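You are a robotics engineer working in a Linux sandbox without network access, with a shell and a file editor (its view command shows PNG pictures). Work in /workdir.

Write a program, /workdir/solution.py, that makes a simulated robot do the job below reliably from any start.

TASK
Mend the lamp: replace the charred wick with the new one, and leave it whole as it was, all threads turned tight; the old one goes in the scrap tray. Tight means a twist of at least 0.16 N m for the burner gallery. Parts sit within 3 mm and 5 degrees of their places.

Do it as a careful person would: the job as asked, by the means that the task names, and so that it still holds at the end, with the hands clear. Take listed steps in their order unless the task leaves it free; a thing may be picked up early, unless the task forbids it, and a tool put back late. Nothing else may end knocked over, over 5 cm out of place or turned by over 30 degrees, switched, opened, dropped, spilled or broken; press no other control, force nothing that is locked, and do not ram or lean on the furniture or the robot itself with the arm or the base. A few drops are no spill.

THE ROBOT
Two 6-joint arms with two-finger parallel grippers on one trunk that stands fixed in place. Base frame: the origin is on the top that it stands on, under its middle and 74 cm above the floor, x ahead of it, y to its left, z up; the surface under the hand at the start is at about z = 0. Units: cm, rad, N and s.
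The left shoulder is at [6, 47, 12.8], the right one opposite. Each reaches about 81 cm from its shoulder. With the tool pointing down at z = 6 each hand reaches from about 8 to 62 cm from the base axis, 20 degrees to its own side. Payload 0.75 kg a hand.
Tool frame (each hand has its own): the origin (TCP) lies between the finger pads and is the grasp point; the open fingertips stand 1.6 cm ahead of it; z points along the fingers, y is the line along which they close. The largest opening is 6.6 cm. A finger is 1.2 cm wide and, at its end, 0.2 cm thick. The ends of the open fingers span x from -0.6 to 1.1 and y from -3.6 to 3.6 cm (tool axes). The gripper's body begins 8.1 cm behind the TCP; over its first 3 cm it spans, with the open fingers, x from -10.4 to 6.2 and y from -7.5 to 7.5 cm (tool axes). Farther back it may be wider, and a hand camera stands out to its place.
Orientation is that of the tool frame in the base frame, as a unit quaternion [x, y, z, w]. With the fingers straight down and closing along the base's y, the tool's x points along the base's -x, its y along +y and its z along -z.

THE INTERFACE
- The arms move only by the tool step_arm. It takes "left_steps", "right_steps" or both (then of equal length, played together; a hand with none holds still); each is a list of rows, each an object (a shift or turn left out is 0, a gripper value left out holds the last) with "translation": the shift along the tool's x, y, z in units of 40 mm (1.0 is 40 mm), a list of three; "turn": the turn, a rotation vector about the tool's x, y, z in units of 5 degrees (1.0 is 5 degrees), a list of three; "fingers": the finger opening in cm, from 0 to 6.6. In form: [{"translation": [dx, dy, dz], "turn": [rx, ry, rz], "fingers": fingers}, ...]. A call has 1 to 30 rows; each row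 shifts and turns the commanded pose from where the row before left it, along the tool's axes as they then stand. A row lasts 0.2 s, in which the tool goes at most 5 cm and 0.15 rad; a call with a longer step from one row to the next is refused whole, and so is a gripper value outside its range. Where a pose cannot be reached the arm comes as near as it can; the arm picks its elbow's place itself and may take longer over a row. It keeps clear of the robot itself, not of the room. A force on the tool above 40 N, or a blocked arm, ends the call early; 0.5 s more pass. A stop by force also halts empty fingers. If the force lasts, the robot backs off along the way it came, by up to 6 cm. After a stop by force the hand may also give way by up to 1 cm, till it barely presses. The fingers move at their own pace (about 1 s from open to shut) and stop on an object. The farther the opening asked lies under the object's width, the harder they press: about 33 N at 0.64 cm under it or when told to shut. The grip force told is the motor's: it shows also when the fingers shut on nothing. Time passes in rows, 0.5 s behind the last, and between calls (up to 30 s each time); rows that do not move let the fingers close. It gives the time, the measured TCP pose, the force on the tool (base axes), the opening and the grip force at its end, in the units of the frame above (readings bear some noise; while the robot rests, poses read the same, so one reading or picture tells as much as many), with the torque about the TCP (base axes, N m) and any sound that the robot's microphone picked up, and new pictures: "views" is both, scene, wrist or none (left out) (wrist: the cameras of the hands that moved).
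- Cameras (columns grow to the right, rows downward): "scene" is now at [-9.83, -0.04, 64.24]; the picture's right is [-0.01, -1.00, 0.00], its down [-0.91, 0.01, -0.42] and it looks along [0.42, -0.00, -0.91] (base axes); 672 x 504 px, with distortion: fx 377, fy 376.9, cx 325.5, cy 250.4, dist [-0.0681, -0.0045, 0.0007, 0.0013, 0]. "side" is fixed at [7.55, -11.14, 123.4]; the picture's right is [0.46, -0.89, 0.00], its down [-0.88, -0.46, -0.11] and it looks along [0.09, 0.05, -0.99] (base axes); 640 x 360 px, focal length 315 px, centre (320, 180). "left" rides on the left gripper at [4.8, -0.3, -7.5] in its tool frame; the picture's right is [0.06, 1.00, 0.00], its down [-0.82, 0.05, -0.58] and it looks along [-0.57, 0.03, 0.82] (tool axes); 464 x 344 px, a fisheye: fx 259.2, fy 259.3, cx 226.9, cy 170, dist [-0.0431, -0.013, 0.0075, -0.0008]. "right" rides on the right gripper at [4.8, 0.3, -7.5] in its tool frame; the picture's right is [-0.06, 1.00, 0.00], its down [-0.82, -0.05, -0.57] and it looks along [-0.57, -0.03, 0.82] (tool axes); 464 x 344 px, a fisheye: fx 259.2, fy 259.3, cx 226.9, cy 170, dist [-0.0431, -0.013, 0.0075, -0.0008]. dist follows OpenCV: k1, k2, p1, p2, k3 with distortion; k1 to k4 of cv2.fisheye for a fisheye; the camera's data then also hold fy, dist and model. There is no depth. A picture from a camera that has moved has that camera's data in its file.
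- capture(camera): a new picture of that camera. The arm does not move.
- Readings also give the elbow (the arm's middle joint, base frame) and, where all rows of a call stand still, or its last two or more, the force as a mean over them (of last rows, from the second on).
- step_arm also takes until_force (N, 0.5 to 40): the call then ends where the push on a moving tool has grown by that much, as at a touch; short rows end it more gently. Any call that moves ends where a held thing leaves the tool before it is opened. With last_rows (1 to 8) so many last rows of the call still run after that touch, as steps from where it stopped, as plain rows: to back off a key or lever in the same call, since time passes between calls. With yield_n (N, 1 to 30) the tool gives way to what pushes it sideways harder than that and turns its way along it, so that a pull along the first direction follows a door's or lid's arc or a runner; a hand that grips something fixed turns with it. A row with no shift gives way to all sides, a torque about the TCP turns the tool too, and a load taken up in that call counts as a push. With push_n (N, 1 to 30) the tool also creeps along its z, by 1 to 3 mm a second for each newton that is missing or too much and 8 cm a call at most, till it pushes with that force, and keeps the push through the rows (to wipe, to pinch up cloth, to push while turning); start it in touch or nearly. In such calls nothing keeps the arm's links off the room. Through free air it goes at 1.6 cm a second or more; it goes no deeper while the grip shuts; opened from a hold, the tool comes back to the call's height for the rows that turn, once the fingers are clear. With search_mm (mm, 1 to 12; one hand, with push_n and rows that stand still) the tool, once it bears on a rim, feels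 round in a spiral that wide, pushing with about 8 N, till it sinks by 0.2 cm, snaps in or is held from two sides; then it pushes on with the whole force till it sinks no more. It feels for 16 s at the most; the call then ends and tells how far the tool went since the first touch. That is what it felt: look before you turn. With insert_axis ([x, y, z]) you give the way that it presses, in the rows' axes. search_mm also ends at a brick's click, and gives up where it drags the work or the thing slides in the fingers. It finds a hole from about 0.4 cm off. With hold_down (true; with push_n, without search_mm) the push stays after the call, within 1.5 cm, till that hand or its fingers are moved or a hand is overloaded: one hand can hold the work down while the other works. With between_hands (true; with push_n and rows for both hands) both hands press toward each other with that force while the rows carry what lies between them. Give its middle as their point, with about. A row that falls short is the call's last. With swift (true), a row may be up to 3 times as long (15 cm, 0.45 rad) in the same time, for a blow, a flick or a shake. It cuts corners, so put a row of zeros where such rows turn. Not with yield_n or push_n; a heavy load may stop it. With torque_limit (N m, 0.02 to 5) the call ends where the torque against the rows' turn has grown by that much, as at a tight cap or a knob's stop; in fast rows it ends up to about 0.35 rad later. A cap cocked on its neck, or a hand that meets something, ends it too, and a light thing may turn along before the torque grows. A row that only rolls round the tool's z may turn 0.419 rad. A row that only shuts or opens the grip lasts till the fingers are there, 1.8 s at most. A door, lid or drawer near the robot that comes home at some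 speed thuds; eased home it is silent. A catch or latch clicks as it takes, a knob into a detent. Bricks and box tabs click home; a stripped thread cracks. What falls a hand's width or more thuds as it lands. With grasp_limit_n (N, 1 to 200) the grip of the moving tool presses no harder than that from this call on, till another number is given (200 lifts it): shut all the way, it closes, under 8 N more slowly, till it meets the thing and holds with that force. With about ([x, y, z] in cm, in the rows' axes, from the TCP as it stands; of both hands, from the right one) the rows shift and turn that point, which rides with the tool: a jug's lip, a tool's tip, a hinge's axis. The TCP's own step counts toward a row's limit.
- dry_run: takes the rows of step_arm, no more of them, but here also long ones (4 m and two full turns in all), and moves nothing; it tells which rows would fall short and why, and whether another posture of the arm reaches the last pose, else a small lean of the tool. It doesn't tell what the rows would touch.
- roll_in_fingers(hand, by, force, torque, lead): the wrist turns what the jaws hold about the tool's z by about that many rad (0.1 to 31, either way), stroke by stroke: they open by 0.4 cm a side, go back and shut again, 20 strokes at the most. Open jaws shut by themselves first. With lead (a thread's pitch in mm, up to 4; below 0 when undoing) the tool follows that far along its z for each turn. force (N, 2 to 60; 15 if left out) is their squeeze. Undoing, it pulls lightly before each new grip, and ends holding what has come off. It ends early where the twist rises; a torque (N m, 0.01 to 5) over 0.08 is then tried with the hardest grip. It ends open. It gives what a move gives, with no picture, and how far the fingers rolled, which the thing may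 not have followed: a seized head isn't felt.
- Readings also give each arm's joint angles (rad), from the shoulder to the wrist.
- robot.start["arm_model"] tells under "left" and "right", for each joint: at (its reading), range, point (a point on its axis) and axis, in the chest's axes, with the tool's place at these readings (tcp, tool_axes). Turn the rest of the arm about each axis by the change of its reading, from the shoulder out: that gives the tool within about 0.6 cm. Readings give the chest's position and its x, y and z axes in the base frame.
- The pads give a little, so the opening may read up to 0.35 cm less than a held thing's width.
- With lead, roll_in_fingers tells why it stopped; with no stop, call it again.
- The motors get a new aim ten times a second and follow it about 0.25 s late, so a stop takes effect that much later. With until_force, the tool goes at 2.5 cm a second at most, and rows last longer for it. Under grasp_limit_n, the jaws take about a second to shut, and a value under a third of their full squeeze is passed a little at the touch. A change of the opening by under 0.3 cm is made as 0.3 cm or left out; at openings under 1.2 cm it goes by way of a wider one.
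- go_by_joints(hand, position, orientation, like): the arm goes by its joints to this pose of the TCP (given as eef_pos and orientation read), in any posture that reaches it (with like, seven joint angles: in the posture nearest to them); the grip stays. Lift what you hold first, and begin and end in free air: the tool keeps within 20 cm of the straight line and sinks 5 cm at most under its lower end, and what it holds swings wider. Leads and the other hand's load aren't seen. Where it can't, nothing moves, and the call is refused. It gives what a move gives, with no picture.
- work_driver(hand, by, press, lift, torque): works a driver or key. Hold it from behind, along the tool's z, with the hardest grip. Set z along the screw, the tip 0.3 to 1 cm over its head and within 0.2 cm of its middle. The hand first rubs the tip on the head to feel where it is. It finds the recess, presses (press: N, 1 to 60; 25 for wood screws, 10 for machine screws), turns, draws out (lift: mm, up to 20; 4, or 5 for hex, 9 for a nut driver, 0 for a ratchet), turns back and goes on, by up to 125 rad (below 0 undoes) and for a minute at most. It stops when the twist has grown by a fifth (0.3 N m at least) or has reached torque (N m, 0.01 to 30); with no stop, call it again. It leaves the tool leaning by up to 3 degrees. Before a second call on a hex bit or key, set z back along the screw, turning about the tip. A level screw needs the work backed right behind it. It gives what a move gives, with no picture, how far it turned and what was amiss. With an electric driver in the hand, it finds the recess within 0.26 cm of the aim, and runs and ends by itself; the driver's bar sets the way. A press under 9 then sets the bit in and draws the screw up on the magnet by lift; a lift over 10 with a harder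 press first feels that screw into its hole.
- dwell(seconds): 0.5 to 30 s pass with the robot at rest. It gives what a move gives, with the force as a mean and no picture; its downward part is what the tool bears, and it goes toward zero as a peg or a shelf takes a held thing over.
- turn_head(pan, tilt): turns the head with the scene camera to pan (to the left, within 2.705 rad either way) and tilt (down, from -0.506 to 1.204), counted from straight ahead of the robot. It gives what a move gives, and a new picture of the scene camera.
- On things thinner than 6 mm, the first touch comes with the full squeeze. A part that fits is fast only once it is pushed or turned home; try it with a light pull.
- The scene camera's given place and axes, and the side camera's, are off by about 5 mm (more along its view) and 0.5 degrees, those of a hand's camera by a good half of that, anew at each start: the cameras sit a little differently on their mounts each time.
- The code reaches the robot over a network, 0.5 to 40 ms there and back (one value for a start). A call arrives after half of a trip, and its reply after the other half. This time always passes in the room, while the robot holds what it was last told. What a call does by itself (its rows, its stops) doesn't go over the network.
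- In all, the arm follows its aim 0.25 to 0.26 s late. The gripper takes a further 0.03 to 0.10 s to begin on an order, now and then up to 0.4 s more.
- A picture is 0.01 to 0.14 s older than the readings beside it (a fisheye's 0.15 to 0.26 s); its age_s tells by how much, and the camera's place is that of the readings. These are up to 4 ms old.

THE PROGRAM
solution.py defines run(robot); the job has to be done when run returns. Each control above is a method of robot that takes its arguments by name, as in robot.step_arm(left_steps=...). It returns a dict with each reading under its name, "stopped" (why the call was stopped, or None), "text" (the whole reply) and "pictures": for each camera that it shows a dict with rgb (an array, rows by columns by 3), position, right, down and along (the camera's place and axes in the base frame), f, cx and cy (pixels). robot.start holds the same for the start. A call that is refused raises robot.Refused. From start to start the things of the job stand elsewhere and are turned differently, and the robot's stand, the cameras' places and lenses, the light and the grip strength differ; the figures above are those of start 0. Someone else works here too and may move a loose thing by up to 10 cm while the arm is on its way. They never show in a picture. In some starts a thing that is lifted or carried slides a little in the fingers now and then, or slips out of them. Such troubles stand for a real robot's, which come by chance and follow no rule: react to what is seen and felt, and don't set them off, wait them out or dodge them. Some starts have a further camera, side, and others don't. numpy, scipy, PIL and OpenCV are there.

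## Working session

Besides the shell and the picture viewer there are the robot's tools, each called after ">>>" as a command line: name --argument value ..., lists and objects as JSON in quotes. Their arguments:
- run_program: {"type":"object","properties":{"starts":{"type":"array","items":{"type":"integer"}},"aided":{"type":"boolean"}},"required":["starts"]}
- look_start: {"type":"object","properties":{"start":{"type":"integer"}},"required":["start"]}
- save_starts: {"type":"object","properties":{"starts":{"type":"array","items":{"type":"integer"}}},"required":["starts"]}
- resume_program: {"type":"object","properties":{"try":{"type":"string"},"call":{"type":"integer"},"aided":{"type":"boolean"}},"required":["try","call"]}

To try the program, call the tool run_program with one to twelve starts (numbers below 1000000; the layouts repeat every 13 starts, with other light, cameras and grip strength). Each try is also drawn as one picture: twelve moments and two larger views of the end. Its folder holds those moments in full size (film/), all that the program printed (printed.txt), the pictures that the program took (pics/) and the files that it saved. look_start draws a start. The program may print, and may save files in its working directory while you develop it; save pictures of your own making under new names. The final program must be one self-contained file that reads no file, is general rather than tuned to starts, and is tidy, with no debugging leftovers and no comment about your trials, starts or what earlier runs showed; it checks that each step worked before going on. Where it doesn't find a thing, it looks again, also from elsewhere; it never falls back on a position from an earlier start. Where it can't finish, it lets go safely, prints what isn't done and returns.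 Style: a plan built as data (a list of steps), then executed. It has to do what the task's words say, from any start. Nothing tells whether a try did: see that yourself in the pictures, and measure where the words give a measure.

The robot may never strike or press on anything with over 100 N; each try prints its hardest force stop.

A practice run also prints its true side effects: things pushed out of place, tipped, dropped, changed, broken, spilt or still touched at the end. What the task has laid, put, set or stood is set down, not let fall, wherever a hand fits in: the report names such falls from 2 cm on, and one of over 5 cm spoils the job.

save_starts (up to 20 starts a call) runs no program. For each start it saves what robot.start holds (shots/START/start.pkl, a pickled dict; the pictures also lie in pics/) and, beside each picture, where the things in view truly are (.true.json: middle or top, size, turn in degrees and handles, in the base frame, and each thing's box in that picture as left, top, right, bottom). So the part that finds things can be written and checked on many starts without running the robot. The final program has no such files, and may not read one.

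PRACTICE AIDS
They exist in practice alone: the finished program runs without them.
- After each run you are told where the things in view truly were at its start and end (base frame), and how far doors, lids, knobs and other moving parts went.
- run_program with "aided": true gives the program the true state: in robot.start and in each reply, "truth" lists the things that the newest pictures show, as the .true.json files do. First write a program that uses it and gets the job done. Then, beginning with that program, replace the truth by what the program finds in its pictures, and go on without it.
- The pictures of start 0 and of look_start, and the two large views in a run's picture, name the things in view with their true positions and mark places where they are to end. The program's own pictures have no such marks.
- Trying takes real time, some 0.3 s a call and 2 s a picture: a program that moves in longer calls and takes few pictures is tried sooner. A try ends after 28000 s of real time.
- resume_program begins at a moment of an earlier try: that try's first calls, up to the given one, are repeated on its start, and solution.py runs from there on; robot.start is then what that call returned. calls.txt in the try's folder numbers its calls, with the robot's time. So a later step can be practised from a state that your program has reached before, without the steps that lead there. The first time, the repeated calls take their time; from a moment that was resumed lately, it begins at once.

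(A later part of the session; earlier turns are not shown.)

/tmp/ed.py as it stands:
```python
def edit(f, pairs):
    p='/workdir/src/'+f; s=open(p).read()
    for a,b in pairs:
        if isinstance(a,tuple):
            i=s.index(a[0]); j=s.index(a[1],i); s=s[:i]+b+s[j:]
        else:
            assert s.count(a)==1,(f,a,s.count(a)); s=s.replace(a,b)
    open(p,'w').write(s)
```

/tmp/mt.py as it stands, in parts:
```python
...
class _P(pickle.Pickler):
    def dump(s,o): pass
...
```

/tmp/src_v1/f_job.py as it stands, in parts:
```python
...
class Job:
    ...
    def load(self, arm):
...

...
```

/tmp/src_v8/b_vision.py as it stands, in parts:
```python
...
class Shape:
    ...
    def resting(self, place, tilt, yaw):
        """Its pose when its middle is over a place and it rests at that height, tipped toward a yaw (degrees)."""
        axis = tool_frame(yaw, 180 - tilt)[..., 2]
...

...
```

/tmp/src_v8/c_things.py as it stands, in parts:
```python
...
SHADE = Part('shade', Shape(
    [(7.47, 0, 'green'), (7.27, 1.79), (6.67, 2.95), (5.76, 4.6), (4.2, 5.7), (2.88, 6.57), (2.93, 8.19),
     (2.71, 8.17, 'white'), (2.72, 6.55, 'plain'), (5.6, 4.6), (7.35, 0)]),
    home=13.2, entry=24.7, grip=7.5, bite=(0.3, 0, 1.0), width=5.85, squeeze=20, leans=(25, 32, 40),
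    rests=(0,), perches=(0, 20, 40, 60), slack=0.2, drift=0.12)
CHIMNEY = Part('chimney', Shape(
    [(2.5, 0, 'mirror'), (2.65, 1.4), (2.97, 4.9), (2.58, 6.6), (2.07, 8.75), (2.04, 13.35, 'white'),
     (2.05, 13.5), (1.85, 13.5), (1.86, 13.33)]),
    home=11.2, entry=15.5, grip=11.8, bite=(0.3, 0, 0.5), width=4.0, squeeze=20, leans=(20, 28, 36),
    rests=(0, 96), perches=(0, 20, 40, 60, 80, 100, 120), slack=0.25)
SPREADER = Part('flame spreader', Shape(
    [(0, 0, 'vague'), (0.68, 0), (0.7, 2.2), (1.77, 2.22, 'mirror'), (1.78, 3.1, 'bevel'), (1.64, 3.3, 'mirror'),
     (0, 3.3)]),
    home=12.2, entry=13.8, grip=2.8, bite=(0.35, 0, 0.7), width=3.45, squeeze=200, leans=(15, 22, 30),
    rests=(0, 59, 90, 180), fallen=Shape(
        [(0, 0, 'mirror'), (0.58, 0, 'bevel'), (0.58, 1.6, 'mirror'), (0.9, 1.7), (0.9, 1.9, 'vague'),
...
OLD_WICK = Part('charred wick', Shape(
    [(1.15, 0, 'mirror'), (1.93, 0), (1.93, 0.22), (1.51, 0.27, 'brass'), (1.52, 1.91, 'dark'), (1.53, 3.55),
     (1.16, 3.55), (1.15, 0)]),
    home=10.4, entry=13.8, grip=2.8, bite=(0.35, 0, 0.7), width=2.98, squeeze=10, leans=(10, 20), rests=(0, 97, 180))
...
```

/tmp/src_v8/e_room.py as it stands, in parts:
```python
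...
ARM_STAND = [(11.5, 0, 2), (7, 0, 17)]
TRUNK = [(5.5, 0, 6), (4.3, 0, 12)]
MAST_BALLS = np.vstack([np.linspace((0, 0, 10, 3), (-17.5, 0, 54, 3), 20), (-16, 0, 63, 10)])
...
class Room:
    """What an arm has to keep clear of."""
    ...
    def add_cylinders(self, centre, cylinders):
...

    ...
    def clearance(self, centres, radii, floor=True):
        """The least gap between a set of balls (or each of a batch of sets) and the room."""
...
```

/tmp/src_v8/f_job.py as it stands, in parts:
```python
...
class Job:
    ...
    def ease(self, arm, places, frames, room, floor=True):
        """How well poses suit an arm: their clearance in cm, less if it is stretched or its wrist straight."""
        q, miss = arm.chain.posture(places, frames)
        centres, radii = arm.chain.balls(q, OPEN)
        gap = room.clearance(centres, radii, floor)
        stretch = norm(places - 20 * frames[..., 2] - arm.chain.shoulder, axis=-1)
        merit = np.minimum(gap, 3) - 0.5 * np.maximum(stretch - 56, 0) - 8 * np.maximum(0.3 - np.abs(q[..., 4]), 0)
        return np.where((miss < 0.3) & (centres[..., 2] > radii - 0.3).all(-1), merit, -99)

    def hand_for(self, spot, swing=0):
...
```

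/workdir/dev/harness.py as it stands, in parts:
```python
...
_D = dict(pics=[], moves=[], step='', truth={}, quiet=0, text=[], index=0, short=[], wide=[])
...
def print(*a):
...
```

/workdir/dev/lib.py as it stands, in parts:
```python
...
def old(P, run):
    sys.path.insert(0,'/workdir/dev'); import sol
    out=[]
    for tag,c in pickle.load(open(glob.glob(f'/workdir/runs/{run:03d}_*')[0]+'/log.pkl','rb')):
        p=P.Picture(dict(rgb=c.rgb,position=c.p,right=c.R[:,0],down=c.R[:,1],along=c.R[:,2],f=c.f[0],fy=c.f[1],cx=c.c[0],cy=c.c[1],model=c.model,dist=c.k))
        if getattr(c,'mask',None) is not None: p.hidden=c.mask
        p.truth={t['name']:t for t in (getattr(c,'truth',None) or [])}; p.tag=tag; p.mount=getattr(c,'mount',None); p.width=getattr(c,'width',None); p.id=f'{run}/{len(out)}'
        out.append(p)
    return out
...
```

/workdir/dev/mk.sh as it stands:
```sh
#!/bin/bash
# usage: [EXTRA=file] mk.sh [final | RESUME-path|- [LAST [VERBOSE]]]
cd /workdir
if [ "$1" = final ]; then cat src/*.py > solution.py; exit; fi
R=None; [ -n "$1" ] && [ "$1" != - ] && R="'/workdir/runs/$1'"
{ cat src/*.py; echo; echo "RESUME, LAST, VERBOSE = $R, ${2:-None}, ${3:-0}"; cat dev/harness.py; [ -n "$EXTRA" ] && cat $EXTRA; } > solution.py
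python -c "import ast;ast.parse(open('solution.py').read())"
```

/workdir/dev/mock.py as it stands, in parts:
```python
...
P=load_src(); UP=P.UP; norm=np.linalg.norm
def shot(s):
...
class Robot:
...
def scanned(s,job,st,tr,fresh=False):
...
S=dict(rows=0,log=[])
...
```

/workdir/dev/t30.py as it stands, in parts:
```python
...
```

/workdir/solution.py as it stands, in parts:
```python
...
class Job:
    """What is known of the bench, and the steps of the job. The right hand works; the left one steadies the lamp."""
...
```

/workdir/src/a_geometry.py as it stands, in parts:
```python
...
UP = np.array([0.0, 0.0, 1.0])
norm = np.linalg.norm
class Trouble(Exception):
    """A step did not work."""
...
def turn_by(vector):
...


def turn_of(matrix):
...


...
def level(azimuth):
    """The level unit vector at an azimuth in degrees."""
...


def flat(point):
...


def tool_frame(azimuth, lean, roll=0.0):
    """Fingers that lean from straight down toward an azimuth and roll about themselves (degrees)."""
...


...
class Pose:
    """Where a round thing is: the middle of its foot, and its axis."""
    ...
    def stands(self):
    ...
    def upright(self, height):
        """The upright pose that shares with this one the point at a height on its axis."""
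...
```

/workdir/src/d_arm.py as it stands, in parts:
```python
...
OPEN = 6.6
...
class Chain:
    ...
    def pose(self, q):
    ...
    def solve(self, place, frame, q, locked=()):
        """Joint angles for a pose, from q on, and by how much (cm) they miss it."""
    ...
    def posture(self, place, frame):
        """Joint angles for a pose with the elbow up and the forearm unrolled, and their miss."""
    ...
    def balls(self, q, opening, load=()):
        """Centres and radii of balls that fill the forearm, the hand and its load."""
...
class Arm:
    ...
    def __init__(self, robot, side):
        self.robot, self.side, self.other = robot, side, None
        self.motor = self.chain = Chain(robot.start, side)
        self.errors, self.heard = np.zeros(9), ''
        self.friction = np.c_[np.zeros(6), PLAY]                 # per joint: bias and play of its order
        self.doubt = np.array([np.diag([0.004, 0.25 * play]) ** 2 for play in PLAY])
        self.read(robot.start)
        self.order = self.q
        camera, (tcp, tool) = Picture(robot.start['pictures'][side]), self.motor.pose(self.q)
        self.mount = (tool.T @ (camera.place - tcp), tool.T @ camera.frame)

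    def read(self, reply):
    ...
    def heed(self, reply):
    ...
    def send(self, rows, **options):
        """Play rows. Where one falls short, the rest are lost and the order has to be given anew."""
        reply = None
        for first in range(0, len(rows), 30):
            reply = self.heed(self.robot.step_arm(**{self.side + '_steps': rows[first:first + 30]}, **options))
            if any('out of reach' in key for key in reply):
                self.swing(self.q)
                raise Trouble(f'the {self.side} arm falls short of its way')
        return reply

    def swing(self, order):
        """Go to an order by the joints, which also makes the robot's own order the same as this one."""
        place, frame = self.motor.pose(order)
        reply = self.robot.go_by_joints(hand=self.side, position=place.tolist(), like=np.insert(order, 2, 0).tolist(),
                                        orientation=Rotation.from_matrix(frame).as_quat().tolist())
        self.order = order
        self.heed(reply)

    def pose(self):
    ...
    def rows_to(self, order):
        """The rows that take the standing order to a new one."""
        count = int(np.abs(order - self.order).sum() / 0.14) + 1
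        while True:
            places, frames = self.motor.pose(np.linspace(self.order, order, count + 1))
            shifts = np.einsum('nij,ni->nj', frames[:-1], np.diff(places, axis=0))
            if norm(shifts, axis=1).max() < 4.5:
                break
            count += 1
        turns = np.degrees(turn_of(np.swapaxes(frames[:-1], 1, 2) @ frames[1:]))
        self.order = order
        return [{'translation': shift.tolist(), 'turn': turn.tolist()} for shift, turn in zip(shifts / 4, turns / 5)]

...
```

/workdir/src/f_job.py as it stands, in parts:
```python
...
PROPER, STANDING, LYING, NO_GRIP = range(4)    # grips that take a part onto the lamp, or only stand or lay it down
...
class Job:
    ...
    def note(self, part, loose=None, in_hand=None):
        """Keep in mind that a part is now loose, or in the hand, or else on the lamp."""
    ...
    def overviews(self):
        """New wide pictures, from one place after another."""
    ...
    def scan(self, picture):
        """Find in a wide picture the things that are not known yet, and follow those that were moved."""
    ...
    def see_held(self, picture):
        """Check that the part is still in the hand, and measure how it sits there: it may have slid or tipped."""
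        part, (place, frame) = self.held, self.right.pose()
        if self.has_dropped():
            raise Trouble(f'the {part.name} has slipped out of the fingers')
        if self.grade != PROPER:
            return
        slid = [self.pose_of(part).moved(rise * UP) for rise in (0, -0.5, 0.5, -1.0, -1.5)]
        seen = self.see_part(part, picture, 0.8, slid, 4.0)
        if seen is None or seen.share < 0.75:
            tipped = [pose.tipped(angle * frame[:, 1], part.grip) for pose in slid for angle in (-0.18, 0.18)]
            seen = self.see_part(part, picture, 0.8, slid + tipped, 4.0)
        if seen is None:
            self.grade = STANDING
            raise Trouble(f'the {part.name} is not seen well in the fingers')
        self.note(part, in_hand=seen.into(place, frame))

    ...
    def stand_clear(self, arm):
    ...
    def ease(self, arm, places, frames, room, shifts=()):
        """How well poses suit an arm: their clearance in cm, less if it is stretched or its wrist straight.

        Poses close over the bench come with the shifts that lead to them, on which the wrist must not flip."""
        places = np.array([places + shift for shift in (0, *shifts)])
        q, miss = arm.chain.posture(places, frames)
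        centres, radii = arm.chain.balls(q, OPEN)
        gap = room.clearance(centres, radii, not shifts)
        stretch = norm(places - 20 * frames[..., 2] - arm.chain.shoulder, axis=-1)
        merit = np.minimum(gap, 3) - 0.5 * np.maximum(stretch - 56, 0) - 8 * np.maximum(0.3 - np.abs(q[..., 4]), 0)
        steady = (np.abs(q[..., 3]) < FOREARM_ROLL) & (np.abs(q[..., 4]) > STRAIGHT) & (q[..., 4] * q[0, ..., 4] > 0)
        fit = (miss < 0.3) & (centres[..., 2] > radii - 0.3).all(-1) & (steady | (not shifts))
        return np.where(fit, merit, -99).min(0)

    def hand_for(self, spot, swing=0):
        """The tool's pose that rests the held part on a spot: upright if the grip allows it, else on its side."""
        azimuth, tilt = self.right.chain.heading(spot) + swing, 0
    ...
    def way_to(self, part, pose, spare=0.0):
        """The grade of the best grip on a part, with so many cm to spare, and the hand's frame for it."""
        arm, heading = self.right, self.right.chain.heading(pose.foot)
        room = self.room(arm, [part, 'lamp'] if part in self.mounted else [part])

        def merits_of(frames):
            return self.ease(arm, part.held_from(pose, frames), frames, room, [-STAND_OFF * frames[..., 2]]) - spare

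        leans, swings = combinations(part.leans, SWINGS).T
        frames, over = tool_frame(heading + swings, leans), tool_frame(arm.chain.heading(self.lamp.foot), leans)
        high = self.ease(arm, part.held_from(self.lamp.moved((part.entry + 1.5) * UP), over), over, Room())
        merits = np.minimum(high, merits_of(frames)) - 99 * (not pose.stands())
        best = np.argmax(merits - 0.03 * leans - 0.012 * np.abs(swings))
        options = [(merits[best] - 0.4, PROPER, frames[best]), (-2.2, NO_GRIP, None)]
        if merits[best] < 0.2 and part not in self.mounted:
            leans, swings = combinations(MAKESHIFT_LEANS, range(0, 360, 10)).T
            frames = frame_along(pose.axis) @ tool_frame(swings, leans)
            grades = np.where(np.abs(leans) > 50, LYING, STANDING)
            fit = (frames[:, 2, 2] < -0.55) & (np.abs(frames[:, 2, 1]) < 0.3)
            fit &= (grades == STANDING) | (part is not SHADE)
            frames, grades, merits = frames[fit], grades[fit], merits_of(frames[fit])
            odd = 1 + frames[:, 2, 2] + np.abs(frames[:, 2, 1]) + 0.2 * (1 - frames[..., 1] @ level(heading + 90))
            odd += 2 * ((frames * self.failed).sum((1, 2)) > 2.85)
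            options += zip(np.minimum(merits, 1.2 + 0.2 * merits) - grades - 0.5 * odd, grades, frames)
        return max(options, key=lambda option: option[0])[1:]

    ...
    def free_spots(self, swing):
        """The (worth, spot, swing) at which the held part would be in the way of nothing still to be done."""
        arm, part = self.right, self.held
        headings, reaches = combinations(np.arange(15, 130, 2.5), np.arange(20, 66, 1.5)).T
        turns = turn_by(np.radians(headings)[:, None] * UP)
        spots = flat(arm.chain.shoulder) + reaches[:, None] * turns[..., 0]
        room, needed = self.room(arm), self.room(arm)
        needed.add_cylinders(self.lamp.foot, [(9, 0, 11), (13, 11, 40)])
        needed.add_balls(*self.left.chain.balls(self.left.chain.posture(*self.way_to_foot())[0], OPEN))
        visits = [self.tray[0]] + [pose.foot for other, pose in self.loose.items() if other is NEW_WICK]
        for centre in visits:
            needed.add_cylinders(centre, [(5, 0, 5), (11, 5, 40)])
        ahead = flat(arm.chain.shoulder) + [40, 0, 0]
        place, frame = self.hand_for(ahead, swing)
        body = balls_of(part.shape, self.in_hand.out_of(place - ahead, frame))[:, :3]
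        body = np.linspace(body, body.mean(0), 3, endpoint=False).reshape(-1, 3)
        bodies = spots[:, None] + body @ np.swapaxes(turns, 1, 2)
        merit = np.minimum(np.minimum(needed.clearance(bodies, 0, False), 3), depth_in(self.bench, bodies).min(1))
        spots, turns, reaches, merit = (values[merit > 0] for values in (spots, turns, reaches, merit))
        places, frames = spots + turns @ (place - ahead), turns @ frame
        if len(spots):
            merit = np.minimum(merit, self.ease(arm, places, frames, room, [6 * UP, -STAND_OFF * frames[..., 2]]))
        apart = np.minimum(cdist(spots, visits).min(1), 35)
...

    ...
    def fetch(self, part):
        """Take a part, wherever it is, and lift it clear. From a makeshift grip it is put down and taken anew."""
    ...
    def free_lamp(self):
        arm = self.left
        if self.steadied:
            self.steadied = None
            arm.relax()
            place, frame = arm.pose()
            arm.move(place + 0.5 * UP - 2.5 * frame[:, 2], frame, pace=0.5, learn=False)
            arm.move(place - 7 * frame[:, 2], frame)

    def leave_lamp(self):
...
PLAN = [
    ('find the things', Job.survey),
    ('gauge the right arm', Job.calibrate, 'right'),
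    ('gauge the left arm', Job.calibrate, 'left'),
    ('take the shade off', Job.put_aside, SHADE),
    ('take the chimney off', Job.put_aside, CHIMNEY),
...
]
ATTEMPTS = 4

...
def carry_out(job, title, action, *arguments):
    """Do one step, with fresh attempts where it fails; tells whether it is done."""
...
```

```bash
cd /workdir && rm -rf src && cp -r /tmp/src_v8 src && cat > dev/x5.py <<'EOF'
def extra(job):
    arm = job.right; ch = arm.motor; rng = np.random.default_rng(0); out = []
    arm.swing(arm.q); job.stand_clear(arm)
    room = Room(); room.add_cylinders(ch.shoulder, ARM_STAND)
    n = 6000
    places = flat(ch.shoulder) + rng.uniform(12, 34, n)[:, None] * level(rng.uniform(10, 125, n)) + rng.uniform(2, 10, n)[:, None] * UP
    frames = turn_by(np.radians(rng.uniform(0, 55, n))[:, None] * level(rng.uniform(0, 360, n))) @ tool_frame(rng.uniform(0, 360, n), 0)
    q, miss = ch.posture(places, frames); c, r = ch.balls(q, OPEN); gap = room.clearance(c, r, False)
    ok = (miss < 0.1) & (gap > 0) & (gap < 6) & (c[..., 2] > r - 0.3).all(-1) & (q[:, 4] > 0.4)
    for i in np.flatnonzero(ok)[:500]:
        order = arm.order; up = ch.solve(places[i] + 12 * UP, frames[i], q[i])[0]
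        qs = np.vstack([np.linspace(order, up, 14), np.linspace(up, q[i], 5)[1:]]); p, f = ch.pose(qs)
        shifts = np.einsum('nij,ni->nj', f[:-1], np.diff(p, axis=0)); turns = np.degrees(turn_of(np.swapaxes(f[:-1], 1, 2) @ f[1:]))
        try: rep = job.robot.dry_run(right_steps=[{'translation': s.tolist(), 'turn': t.tolist()} for s, t in zip(shifts / 4, turns / 5)])
        except job.robot.Refused as e: rep = {'text': 'REFUSED ' + str(e)}
        out.append((q[i], gap[i], rep['text']))
    pickle.dump(out, open('dry.pkl', 'wb')); builtins.print(len(out), {k: str(v)[:80] for k, v in rep.items()})
EOF
EXTRA=dev/x5.py dev/mk.sh - None 0
```

```text
(no output)
```

>>> run_program --starts '[117]' --aided true

```text
start 117: the program ran to its end; ended at 21 s after 503 calls; force stops 0; side effects: none; picture: runs/066_start117/film.png
truly, at the start (base frame, cm): lamp base middle [17.8, -1.2, 7.0], turned -109.0 degrees; new wick middle [1.2, -15.1, 1.8], turned -102.0 degrees; lamp chimney middle [17.8, -1.2, 17.9], turned -109.0 degrees; lamp shade middle [17.8, -1.2, 17.3], turned -109.0 degrees; burner gallery middle [17.8, -1.2, 11.2], turned -109.0 degrees; flame spreader middle [17.8, -1.2, 13.9], turned -109.0 degrees; scrap top [10.9, -23.5, 0.4], turned -89.0 degrees; leaflet middle [38.3, -39.1, 13.3], turned -102.0 degrees; scrap tray middle [10.9, -23.5, 1.1], turned -89.0 degrees
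truly, at the end (base frame, cm): lamp base middle [17.8, -1.2, 7.0], turned -109.0 degrees; new wick middle [1.2, -15.1, 1.8], turned -102.0 degrees; lamp chimney middle [17.8, -1.2, 17.9], turned -109.0 degrees; lamp shade middle [17.8, -1.2, 17.3], turned -109.0 degrees; burner gallery middle [17.8, -1.2, 11.2], turned -109.0 degrees; flame spreader middle [17.8, -1.2, 13.9], turned -109.0 degrees; scrap top [10.9, -23.5, 0.4], turned -89.0 degrees; leaflet middle [38.3, -39.1, 13.3], turned -102.0 degrees
500 {'stopped': 'None', 'text': 'every row is in reach', 'every row is in reach': '', 'truth': "[{'name': 'lamp base', 'centre': [17.8, -1.2, 7.0], 'size': [16.5, 16.5, 14.0], ", 'pictures': '{}'}

ALL DONE 503 calls None s, cpu 4
```

```bash
cd /workdir && cp /tmp/solution_v8.py solution.py && cat > dev/t32.py <<'EOF'
from mock import *
import re, collections
np.set_printoptions(precision=1,suppress=True,linewidth=200)
st,tr=shot(26); job=P.Job(Robot(st)); ch=job.right.chain
D=pickle.load(open('/workdir/runs/066_start117/dry.pkl','rb'))
print(collections.Counter(re.sub(r'[-\d.]+,? ?','',t)[:110] for _,_,t in D).most_common(6))
Q=np.array([d[0] for d in D]); G=np.array([d[1] for d in D]); bad=np.array(['17' in t.split('(')[0] and 'body' in t for _,_,t in D])
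for lo in np.arange(0,6,.5): m=(G>=lo)&(G<lo+.5); print(lo,m.sum(),bad[m].sum(),end=' | ')
print()
room=P.Room(); room.add_cylinders(ch.shoulder,P.ARM_STAND)
c,r=ch.balls(Q,6.6)
for i in np.flatnonzero(bad)[np.argsort(-G[bad])][:14]:
    g=np.array([room.clearance(c[i,j][None],r[j],False) for j in range(len(r))]); j=g.argmin(); d=c[i,j]-ch.shoulder*[1,1,0]
    print(round(G[i],1),np.degrees(Q[i]).round(),'ball',j,'r',np.hypot(*d[:2]).round(1),'z',d[2].round(1),'az',round(np.degrees(np.arctan2(d[1],d[0])-Q[i,0])),re.findall(r'row [\d, ]+ \(',D[i][2])[0][:24])
EOF
cd dev && python t32.py
```

```text
[('every row is in reach', 411), ("right hand would fall short: row (row : the arm would meet the robot's body; short by cm and rad; no clear pos", 89)]
0.0 33 16 | 0.5 37 16 | 1.0 30 17 | 1.5 36 13 | 2.0 34 11 | 2.5 38 6 | 3.0 40 5 | 3.5 42 4 | 4.0 43 0 | 4.5 56 0 | 5.0 53 1 | 5.5 58 0 | 
5.3 [148. -12. 146. -39.  68. -76.] ball 14 r 14.4 z 15.4 az -27 row 17 (
3.9 [ 30.   5. 134.   2.  93.   9.] ball 5 r 11.6 z 7.2 az -14 row 17 (
3.7 [ 24.   3. 135.   8.  84.  68.] ball 5 r 11.4 z 6.9 az 11 row 17 (
3.6 [ 46.   3. 136.  -8.  82.  66.] ball 0 r 15.8 z 2.0 az -4 row 17 (
3.6 [  22.   -2.  137.    2.   80. -107.] ball 0 r 11.8 z 6.3 az -2 row 17 (
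3.4 [ 14.   0. 138.  19.  87.  77.] ball 7 r 12.2 z 11.7 az 23 row 17 (
3.3 [ -1. -15. 158.  75.  43.  87.] ball 19 r 13.0 z 8.5 az 14 row 17 (
3.2 [ 121.    5.  134.   -3.   88. -111.] ball 5 r 15.4 z 2.6 az -1 row 17 (
3.2 [ 66.  -9. 140.   8.  83. -50.] ball 5 r 14.3 z 4.6 az 2 row 17 (
3.0 [121.  -1. 137. -19.  90. 138.] ball 6 r 11.2 z 9.9 az -17 row 17 (
2.9 [  36.    2.  137.   14.   86. -143.] ball 0 r 10.6 z 6.3 az 11 row 17 (
2.9 [112.   3. 137. -21.  90. 119.] ball 6 r 11.1 z 10.1 az -26 row 17 (
2.9 [ 95. -13. 141.   8.  84.   8.] ball 5 r 10.6 z 7.3 az -2 row 17 (
2.8 [ 77.  -2. 140. -20.  86. -15.] ball 0 r 10.5 z 6.6 az -24 row 17 (
```

```bash
cd /workdir && cat > /tmp/e6.py <<'EOF'
import sys; sys.path.insert(0,'/workdir/dev')
from ed import edit
edit('d_arm.py',[
('''        self.read(robot.start)
        self.order = self.q
''','''        self.dead_ends = np.empty((0, 6))                        # postures at which it has fallen short
        self.read(robot.start)
        self.order, self.adrift = self.q, False                  # adrift: the robot's order is only roughly known
'''),
('''                self.swing(self.q)
                raise Trouble(f'the {self.side} arm falls short of its way')
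''','''                self.dead_ends = np.vstack([self.dead_ends, self.q])
                self.order, self.adrift = self.q, True
                self.swing(self.q)
                raise Trouble(f'the {self.side} arm falls short of its way')
'''),
('''        self.order = order
        self.heed(reply)
''','''        self.order, self.adrift = order, False
        self.heed(reply)
''')])
edit('e_room.py',[('''TRUNK = [''','''WIDE_STAND = [(14, 0, 3), (10, 0, 18)]          # what the robot itself keeps clear of, with the hand askew
TRUNK = [''')])
edit('f_job.py',[
('''        return np.where((miss < 0.3) & (centres[..., 2] > radii - 0.3).all(-1), merit, -99)
''','''        untried = (np.abs(q[..., None, :] - arm.dead_ends).max(-1) > 0.25).all(-1)
        return np.where(untried & (miss < 0.3) & (centres[..., 2] > radii - 0.3).all(-1), merit, -99)
'''),
('''        if merits[best] < 0.2 and part not in self.mounted:
''','''        if merits[best] < 0.2 and part not in self.mounted:
            room.add_cylinders(arm.chain.shoulder, WIDE_STAND)
'''),
('''        room, needed = self.room(arm), self.room(arm)
''','''        room, needed = self.room(arm), self.room(arm)
        room.add_cylinders(arm.chain.shoulder, WIDE_STAND * (self.grade != PROPER))
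'''),
('''        if self.steadied:
            self.steadied = (self.lamp.foot, None)
        self.scan(next(self.overviews()))
''','''        if self.steadied:
            self.steadied = (self.lamp.foot, None)
        if arm.adrift:
            self.stand_clear(arm)
            arm.swing(arm.order)
        self.scan(next(self.overviews()))
''')])
EOF
python /tmp/e6.py && cd dev && cat >> t32.py <<'EOF'
room=P.Room(); room.add_cylinders(ch.shoulder,P.WIDE_STAND); g=room.clearance(c,r,False)
for lo in np.arange(-3.5,4,.5): m=(g>=lo)&(g<lo+.5); print(lo,m.sum(),bad[m].sum(),end=' | ')
EOF
python t32.py | tail -1; echo; python t30.py | cut -c1-110
cat > t33.py <<'EOF'
"""how many random falls can be put right, old against new"""
from mock import *
import collections
res=collections.Counter(); rng=np.random.default_rng(1)
for s in (26,63,68):
    st,tr=shot(s)
    for k in range(14):
        job=P.Job(Robot(st)); scanned(s,job,st,tr); S['job']=job; S['quiet']=1
        for a in (job.left,job.right): job.stand_clear(a)
        part=[P.SPREADER,P.NEW_WICK,P.GALLERY,P.CHIMNEY][k%4]; job.mounted=[]; job.loose={}
        while True:
            spot=np.array([rng.uniform(0,34),rng.uniform(-36,-8),0.]); yaw=rng.uniform(0,360)
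            if job.room(job.right).clearance(spot[None]+2*UP,0,False)>4.5: break
        job.loose[part]=part.shape.resting(spot,min(part.rests,key=lambda r:abs(r-90)),yaw)
        job.search_for=lambda p: job.note(p,loose=job.loose[p].upright(p.grip)) if job.loose[p].stands() else None
        job.locate=lambda p,pic: job.loose[p] if job.loose[p].stands() else None
        try: job.fetch(part); r='ok'
        except P.Trouble as t: r=str(t)
        res[r]+=1
        if r!='ok': print(s,part.name,spot.round(),round(yaw),r)
print(res)
EOF
timeout 550 python t33.py
```

```text
-3.5 1 0 | -3.0 24 16 | -2.5 32 13 | -2.0 23 12 | -1.5 28 14 | -1.0 31 13 | -0.5 37 9 | 0.0 29 5 | 0.5 39 4 | 1.0 40 2 | 1.5 52 0 | 2.0 45 1 | 2.5 48 0 | 3.0 27 0 | 3.5 8 0 | 
[17.51 -0.46  0.  ] [array([ 30.05, -36.5 ,   0.  ]), np.float64(-103.5)] [array([ 11.2, -23.2,   0. ]), 272]
-130 [-0.64 -0.77  0.  ] (np.int64(2), array([61., 52., 46.]), array([-0.,  0., -1.]))
-130 [0.64 0.77 0.  ] (np.int64(2), array([60., 52., 46.]), array([ 0.13, -0.11, -0.98]))
-120 [-0.5  -0.87  0.  ] (np.int64(2), array([77., 70., 65.]), array([-0.03, -0.38, -0.93]))
-120 [0.5  0.87 0.  ] (np.int64(1), array([95., 89., 84.]), array([-0.21, -0.62, -0.75]))
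-110 [-0.34 -0.94  0.  ] (np.int64(2), array([77., 70., 65.]), array([-0.12, -0.32, -0.94]))
-110 [0.34 0.94 0.  ] (np.int64(1), array([93., 87., 82.]), array([-0.09, -0.65, -0.75]))
-100 [-0.17 -0.98  0.  ] (np.int64(2), array([76., 69., 64.]), array([-0.06, -0.34, -0.94]))
-100 [0.17 0.98 0.  ] (np.int64(1), array([93., 86., 81.]), array([-0.11, -0.63, -0.77]))
-90 [ 0. -1.  0.] (np.int64(1), array([62., 53., 48.]), array([-0.  ,  0.64, -0.77]))
-90 [0. 1. 0.] (np.int64(1), array([94., 87., 83.]), array([-0.13, -0.64, -0.75]))
-80 [ 0.17 -0.98  0.  ] (np.int64(2), array([60., 52., 46.]), array([-0.,  0., -1.]))
-80 [-0.17  0.98  0.  ] (np.int64(1), array([91., 85., 80.]), array([-0.02, -0.66, -0.75]))
-70 [ 0.34 -0.94  0.  ] (np.int64(1), array([66., 58., 52.]), array([-0.09,  0.65, -0.75]))
-70 [-0.34  0.94  0.  ] (np.int64(1), array([89., 82., 77.]), array([ 0.09, -0.65, -0.75]))
-60 [ 0.5  -0.87  0.  ] (np.int64(2), array([60., 52., 46.]), array([ 0.,  0., -1.]))
-60 [-0.5   0.87  0.  ] (np.int64(1), array([85., 79., 74.]), array([ 0.21, -0.62, -0.75]))
[[-175.  175.]
 [-104.   70.]
 [   2.  178.]
 [-175.  175.]
 [-105.  126.]
 [-175.  175.]]Traceback (most recent call last):
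  File "/workdir/dev/t33.py", line 17, in <module>
    try: job.fetch(part); r='ok'
         ~~~~~~~~~^^^^^^
  File "/workdir/src/f_job.py", line 470, in fetch
    self.put_held_down()
    ~~~~~~~~~~~~~~~~~~^^
  File "/workdir/src/f_job.py", line 489, in put_held_down
    self.set_down(*self.free_spot())
                   ~~~~~~~~~~~~~~^^
  File "/workdir/dev/mock.py", line 48, in spot
    t=time.time(); S['quiet']=1; r=_spot(s); S['quiet']=0; S['log'].append(f'spot({r[0][0]:.0f},{r[0][1]:.0f},s{r[1]})'+(f'/{time.time()-t:.0f}s' if time.time()-t>4 else '')); return r
                                   ~~~~~^^^
  File "/workdir/src/f_job.py", line 364, in free_spot
    options = [option for swing in swings for option in self.free_spots(swing)]
                                                        ~~~~~~~~~~~~~~~^^^^^^^
  File "/workdir/src/f_job.py", line 340, in free_spots
    room.add_cylinders(arm.chain.shoulder, WIDE_STAND * (self.grade != PROPER))
                                           ~~~~~~~~~~~^~~~~~~~~~~~~~~~~~~~~~~~
TypeError: can't multiply sequence by non-int of type 'numpy.bool'
```

```bash
cd /workdir && python - <<'EOF'
import sys; sys.path.insert(0,'/workdir/dev')
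from ed import edit
edit('f_job.py',[('''        room.add_cylinders(arm.chain.shoulder, WIDE_STAND * (self.grade != PROPER))
''','''        if self.grade != PROPER:
            room.add_cylinders(arm.chain.shoulder, WIDE_STAND)
''')])
EOF
cd dev; grep -n "src" lib.py | head -3; timeout 570 python t33.py
```

```text
1:"""offline helpers: load src modules into one namespace, convert old logs"""
4:def load_src(*names):
6:    for f in sorted(glob.glob('/workdir/src/*.py')):
63 burner gallery [ 7. -8.  0.] 273 the hand cannot get at the burner gallery
68 new wick [  3. -30.   0.] 357 the hand cannot get at the new wick
68 new wick [ 30. -11.   0.] 325 the hand cannot get at the new wick
Counter({'ok': 39, 'the hand cannot get at the new wick': 2, 'the hand cannot get at the burner gallery': 1})
```

```bash
cd /workdir/dev && cat > t34.py <<'EOF'
from mock import *
W=P.WIDE_STAND
for s,part,spot,yaw in ((63,P.GALLERY,(7,-8),273),(68,P.NEW_WICK,(3,-30),357),(68,P.NEW_WICK,(30,-11),325)):
    st,tr=shot(s); job=P.Job(Robot(st)); scanned(s,job,st,tr); S['job']=job; S['quiet']=1
    for a in (job.left,job.right): job.stand_clear(a)
    job.mounted=[]; job.loose={part:part.shape.resting(np.array([*spot,0.]),min(part.rests,key=lambda r:abs(r-90)),yaw)}
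    out=[]
    for P.WIDE_STAND in (P.ARM_STAND,W): out.append(int(job.way_to(part,job.loose[part])[0]))
    print(s,part.name,out,job.lamp.foot,job.tray)
EOF
python t34.py; cd ..; ls runs/060_start117 | tr '\n' ' '; grep "spot" runs/060_start117/detail.txt
cat > dev/x6.py <<'EOF'
def extra(job):
    for arm in (job.left, job.right):
        arm.dead_ends, arm.adrift = np.empty((0, 6)), False
        arm.read(job.robot.start)
    for arm in (job.left, job.right): arm.swing(arm.q)
    job.steadied = None
    job.loose = {SHADE: Pose(np.array([38.9, -1, 0.]), UP), CHIMNEY: Pose(np.array([-3.6, -30.3, 0]), UP), OLD_WICK: job.loose[OLD_WICK],
                 SPREADER: SPREADER.shape.resting(np.array([24., -31.5, 0]), 90, 0)}
    if NARROW: WIDE_STAND[:] = ARM_STAND
    for index, step in list(enumerate(PLAN))[13:15]:
        _D['step'], _D['index'] = step[0], index
        if not carry_out(job, *step): print('  NOT DONE'); break
NARROW = True
EOF
EXTRA=dev/x6.py dev/mk.sh 060_start117/state_13.pkl None 0
```

```text
63 burner gallery [3, 3] [ 17.33 -12.53   0.  ] [array([ 20.4, -30.4,   0. ]), 256]
68 new wick [2, 3] [19.56 -0.82  0.  ] [array([ 14. , -20.8,   0. ]), 72]
68 new wick [3, 3] [19.56 -0.82  0.  ] [array([ 14. , -20.8,   0. ]), 72]
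calls.txt detail.txt film film.png log.pkl pics printed.txt solution.py state_0.pkl state_1.pkl state_10.pkl state_11.pkl state_12.pkl state_13.pkl state_14.pkl state_15.pkl state_16.pkl state_17.pkl state_18.pkl state_2.pkl state_3.pkl state_4.pkl state_5.pkl state_6.pkl state_7.pkl state_8.pkl state_9.pkl      spot (array([38.08, -1.14,  0.  ]), 0)
     spot (array([ -4.79, -30.14,   0.  ]), 0)
     spot (array([ 24.77, -17.49,   0.  ]), 0)
     spot (array([ 22.43, -33.19,   0.  ]), 0)
```

>>> resume_program --try "059_start117" --call 834 --aided true

```text
start 117: the program ran to its end; ended at 2065 s after 140 calls; force stops 0; side effects: none; picture: runs/067_start117/film.png
truly, at the start (base frame, cm): lamp base middle [17.8, -1.2, 7.0], turned -109.0 degrees; new wick middle [1.2, -15.1, 1.8], turned -102.0 degrees; lamp chimney middle [17.8, -1.2, 17.9], turned -109.0 degrees; lamp shade middle [17.8, -1.2, 17.3], turned -109.0 degrees; burner gallery middle [17.8, -1.2, 11.2], turned -109.0 degrees; flame spreader middle [17.8, -1.2, 13.9], turned -109.0 degrees; scrap top [10.9, -23.5, 0.4], turned -89.0 degrees; leaflet middle [38.3, -39.1, 13.3], turned -102.0 degrees; scrap tray middle [10.9, -23.5, 1.1], turned -89.0 degrees
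truly, at the end (base frame, cm): lamp base middle [17.8, -1.0, 7.0], turned -109.0 degrees; new wick middle [17.7, -0.9, 12.2], turned -169.0 degrees; lamp chimney middle [-3.6, -30.3, 6.8], turned -64.0 degrees; lamp shade middle [38.9, -1.0, 4.1], turned -132.0 degrees; burner gallery middle [17.8, -1.0, 11.2], turned -129.0 degrees; flame spreader middle [25.5, -14.3, 1.8], turned -25.0 degrees; charred wick middle [11.3, -23.5, 2.2], turned -108.0 degrees; scrap top [10.9, -23.5, 0.4], turned -89.0 degrees; leaflet middle [38.3, -39.1, 13.3], turned -102.0 degrees
[13] it found no way there; nothing moved | [13] it found no way there; nothing moved | [13] the right arm falls short of its way | [13] it found no way there; nothing moved | [13] the jaws read 0.0 cm on the flame spreader | [13] NOT DONE
ALL DONE 818 calls None s, cpu 59
```

```bash
cd /workdir && sed -E 's/ +/ /g' runs/067_start117/detail.txt | grep -v -E "holder|pattern|lamp:|left (travel|swing)" | grep -v -E "right travel .* (11\.3|22\.|15\.3) ?\]" | cut -c1-175
```

```text
 [680] right swing to [ -2. -33. 101. -3. 87. 3.] err [-0.08 0.1 0.01 0.04 0.14 -0.08]
>> press the flame spreader in
 sight_in_all #2 flame spreader: score 2.55 at [ 23.17 -31.41 1.79] axis [-0.16 -0.99 -0.01] tilt 91 | err [-0.93 0.19 -0.01] true tilt 90
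 way flame spreader at [ 23.43 -29.79 1.81] axis [-0.16 -0.99 -0.01] grade 1 z [ 0.24 0.62 -0.75]
 [692] right travel [ 21.4 -36.45 7.01] z [ 0.24 0.62 -0.75] q [ -0. -34. 158. 39. 54. -113.] err [-0.09 0.28 0.83]
>> it found no way there; nothing moved
 [698] right travel [ 29.96 -47.01 36. ] z [ 0.34 0. -0.94] q [ 1. -31. 96. -3. 91. -0.] err [-0.04 -0.05 -0.24]
 [699] right swing to [ 1. -31. 94. -3. 91. -0.] err [ 0.07 0.03 1.21 0.4 -0.04 -0.57]
 sight_in_all #7 flame spreader: score 2.52 at [ 23.18 -31.37 1.77] axis [-0.13 -0.99 -0.01] tilt 90 | err [-0.92 0.23 -0.03] true tilt 90
 way flame spreader at [ 23.39 -29.74 1.77] axis [-0.13 -0.99 -0.01] grade 1 z [ 0.21 0.63 -0.75]
 [712] right travel [ 21.61 -36.43 7.01] z [ 0.21 0.63 -0.75] q [ -1. -31. 157. 40. 54. -122.] err [0.3 0.32 0.88]
>> it found no way there; nothing moved
 sight_in_all #12 flame spreader: score 2.45 at [ 23.06 -31.36 1.74] axis [-0.14 -0.99 0.01] tilt 90 | err [-1.04 0.24 -0.06] true tilt 90
 way flame spreader at [ 23.3 -29.73 1.73] axis [-0.14 -0.99 0.01] grade 1 z [ 0.22 0.61 -0.76]
 [730] right travel [ 21.4 -36.32 7.06] z [ 0.22 0.61 -0.76] q [ -1. -34. 158. 38. 52. -119.] err [ 0.75 -0.64 0.91]
 [733] right swing to [ 5. -29. 158. 38. 45. -118.] err [-0.07 0.12 0.05 0.18 0.06 -0.48]
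>> the right arm falls short of its way
>> it found no way there; nothing moved
 sight_in_all #16 flame spreader: score 2.40 at [ 23.24 -31.43 1.82] axis [-0.14 -0.99 -0.01] tilt 91 | err [-0.86 0.17 0.02] true tilt 90
 way flame spreader at [ 23.48 -29.8 1.84] axis [-0.14 -0.99 -0.01] grade 2 z [ 0.21 0.33 -0.92]
 [747] right travel [ 21.69 -34.44 8.09] z [ 0.21 0.33 -0.92] q [ 27. -39. 157. 13. 38. -65.] err [ 0.58 -0.56 0.06]
 [759] right jaws (0, 200) -> 3.46 F [-0.02 -0.83 0.1 ]
 spot (array([ 24.96, -14.1 , 0. ]), 0)
 [765] right travel [ 24.63 -14.96 6.11] z [ 0.17 0.3 -0.94] q [ 61. 0. 127. -4. 29. 1.] err [ 0.13 -0.23 -0.26]
 [785] right feel (-2.8, np.float64(0.8146395031459417)) past 0.04 off [0.47 0.16 0. ] mm F [ -6.18 -11. 8.08] w 3.42
 [788] right jaws (6.6,) -> 6.59 F [ 2.15 1.78 -1.6 ]
 sight_in_all #22 flame spreader: score 1.69 at [ 23.81 -16.13 1.78] axis [ 0.47 0.88 -0.01] tilt 90 | err [-1.69 -1.83 -0.02] true tilt 90
 way flame spreader at [ 23.03 -17.59 1.79] axis [ 0.47 0.88 -0.01] grade 2 z [ 0.14 0.3 -0.94]
 [800] right travel [ 22.64 -18.52 8.21] z [ 0.14 0.3 -0.94] q [ 60. -9. 133. -0. 34. -5.] err [0.24 0. 0.16]
 [808] right jaws (0, 200) -> 0.0 F [-1.21 -3.36 -0.74]
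>> the jaws read 0.0 cm on the flame spreader
 [812] right jaws (6.6,) -> 6.59 F [-0.84 -2.01 -1.52]
 [816] right travel [ 29.96 -47.01 36. ] z [ 0.34 0. -0.94] q [ 2. -31. 95. -3. 92. -0.] err [-0.47 0.23 0.13]
 [817] right swing to [ 2. -31. 94. -3. 92. -0.] err [-0.08 0.07 1.05 -0.2 0.02 0.12]
>> NOT DONE
```

```bash
cd /workdir && python - <<'EOF'
import sys; sys.path.insert(0,'/workdir/dev')
from ed import edit
edit('d_arm.py',[
('''        self.dead_ends = np.empty((0, 6))                        # postures at which it has fallen short
''','''        self.dead_ends = []                                      # poses at which it has fallen short
'''),
('''                self.dead_ends = np.vstack([self.dead_ends, self.q])
''','''                self.dead_ends.append(self.pose())
''')])
edit('f_job.py',[
('''        untried = (np.abs(q[..., None, :] - arm.dead_ends).max(-1) > 0.25).all(-1)
        return np.where(untried & (miss < 0.3) & (centres[..., 2] > radii - 0.3).all(-1), merit, -99)
''','''        fit = (miss < 0.3) & (centres[..., 2] > radii - 0.3).all(-1)
        for place, frame in arm.dead_ends:
            fit &= (norm(places - place, axis=-1) > 5) | ((frames * frame).sum((-1, -2)) < 2.8)
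        return np.where(fit, merit, -99)
'''),
('ATTEMPTS = 4','ATTEMPTS = 6')])
EOF
sed -i 's/np.empty((0, 6)), False/[], False/' dev/x6.py; EXTRA=dev/x6.py dev/mk.sh 060_start117/state_13.pkl None 0
```

```text
(no output)
```

>>> resume_program --try "059_start117" --call 834 --aided true

```text
start 117: the program ran to its end; ended at 2379 s after 280 calls; force stops 0; side effects: none; picture: runs/068_start117/film.png
truly, at the start (base frame, cm): lamp base middle [17.8, -1.2, 7.0], turned -109.0 degrees; new wick middle [1.2, -15.1, 1.8], turned -102.0 degrees; lamp chimney middle [17.8, -1.2, 17.9], turned -109.0 degrees; lamp shade middle [17.8, -1.2, 17.3], turned -109.0 degrees; burner gallery middle [17.8, -1.2, 11.2], turned -109.0 degrees; flame spreader middle [17.8, -1.2, 13.9], turned -109.0 degrees; scrap top [10.9, -23.5, 0.4], turned -89.0 degrees; leaflet middle [38.3, -39.1, 13.3], turned -102.0 degrees; scrap tray middle [10.9, -23.5, 1.1], turned -89.0 degrees
truly, at the end (base frame, cm): lamp base middle [17.8, -1.0, 7.0], turned -109.0 degrees; new wick middle [17.7, -0.9, 12.2], turned -169.0 degrees; lamp chimney middle [-3.6, -30.3, 6.8], turned -64.0 degrees; lamp shade middle [38.9, -1.0, 4.1], turned -132.0 degrees; burner gallery middle [17.8, -1.0, 11.2], turned -129.0 degrees; flame spreader middle [17.8, -1.0, 13.9], turned -22.0 degrees; charred wick middle [11.3, -23.5, 2.2], turned -108.0 degrees; scrap top [10.9, -23.5, 0.4], turned -89.0 degrees; scrap tray middle [10.9, -23.5, 1.1], turned -89.0 degrees; wooden holder middle [14.5, 20.0, 0.8], turned -121.0 degrees; leaflet middle [38.3, -39.1, 13.3], turned -102.0 degrees
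[13] it found no way there; nothing moved | [13] 1.3mm/0.8deg
ALL DONE 958 calls 2379.1 s, cpu 94
```

```bash
cd /workdir && sed -i 's/NARROW = True/NARROW = False/; s/\[13:15\]/[13:]/' dev/x6.py; EXTRA=dev/x6.py dev/mk.sh 060_start117/state_13.pkl None 0
```

```text
(no output)
```

>>> resume_program --try "059_start117" --call 834 --aided true

```text
start 117: the program ran to its end; ended at 2310 s after 346 calls; force stops 0; side effects: none; picture: runs/069_start117/film.png
truly, at the start (base frame, cm): lamp base middle [17.8, -1.2, 7.0], turned -109.0 degrees; new wick middle [1.2, -15.1, 1.8], turned -102.0 degrees; lamp chimney middle [17.8, -1.2, 17.9], turned -109.0 degrees; lamp shade middle [17.8, -1.2, 17.3], turned -109.0 degrees; burner gallery middle [17.8, -1.2, 11.2], turned -109.0 degrees; flame spreader middle [17.8, -1.2, 13.9], turned -109.0 degrees; scrap top [10.9, -23.5, 0.4], turned -89.0 degrees; leaflet middle [38.3, -39.1, 13.3], turned -102.0 degrees; scrap tray middle [10.9, -23.5, 1.1], turned -89.0 degrees
truly, at the end (base frame, cm): lamp base middle [17.8, -1.0, 7.0], turned -109.0 degrees; new wick middle [17.7, -0.9, 12.2], turned -169.0 degrees; lamp chimney middle [17.7, -1.0, 17.9], turned -107.0 degrees; lamp shade middle [17.7, -1.0, 17.3], turned -110.0 degrees; burner gallery middle [17.8, -1.0, 11.2], turned -129.0 degrees; flame spreader middle [17.8, -1.0, 13.9], turned -23.0 degrees; charred wick middle [11.3, -23.5, 2.2], turned -108.0 degrees; scrap top [10.9, -23.5, 0.4], turned -89.0 degrees; leaflet middle [38.3, -39.1, 13.3], turned -102.0 degrees
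[13] the jaws read 0.0 cm on the flame spreader | [13] 0.8mm/1.0deg | [15] 1.1mm/0.1deg | [16] 0.3mm/0.8deg
ALL DONE 1024 calls 2309.6 s, cpu 51
```

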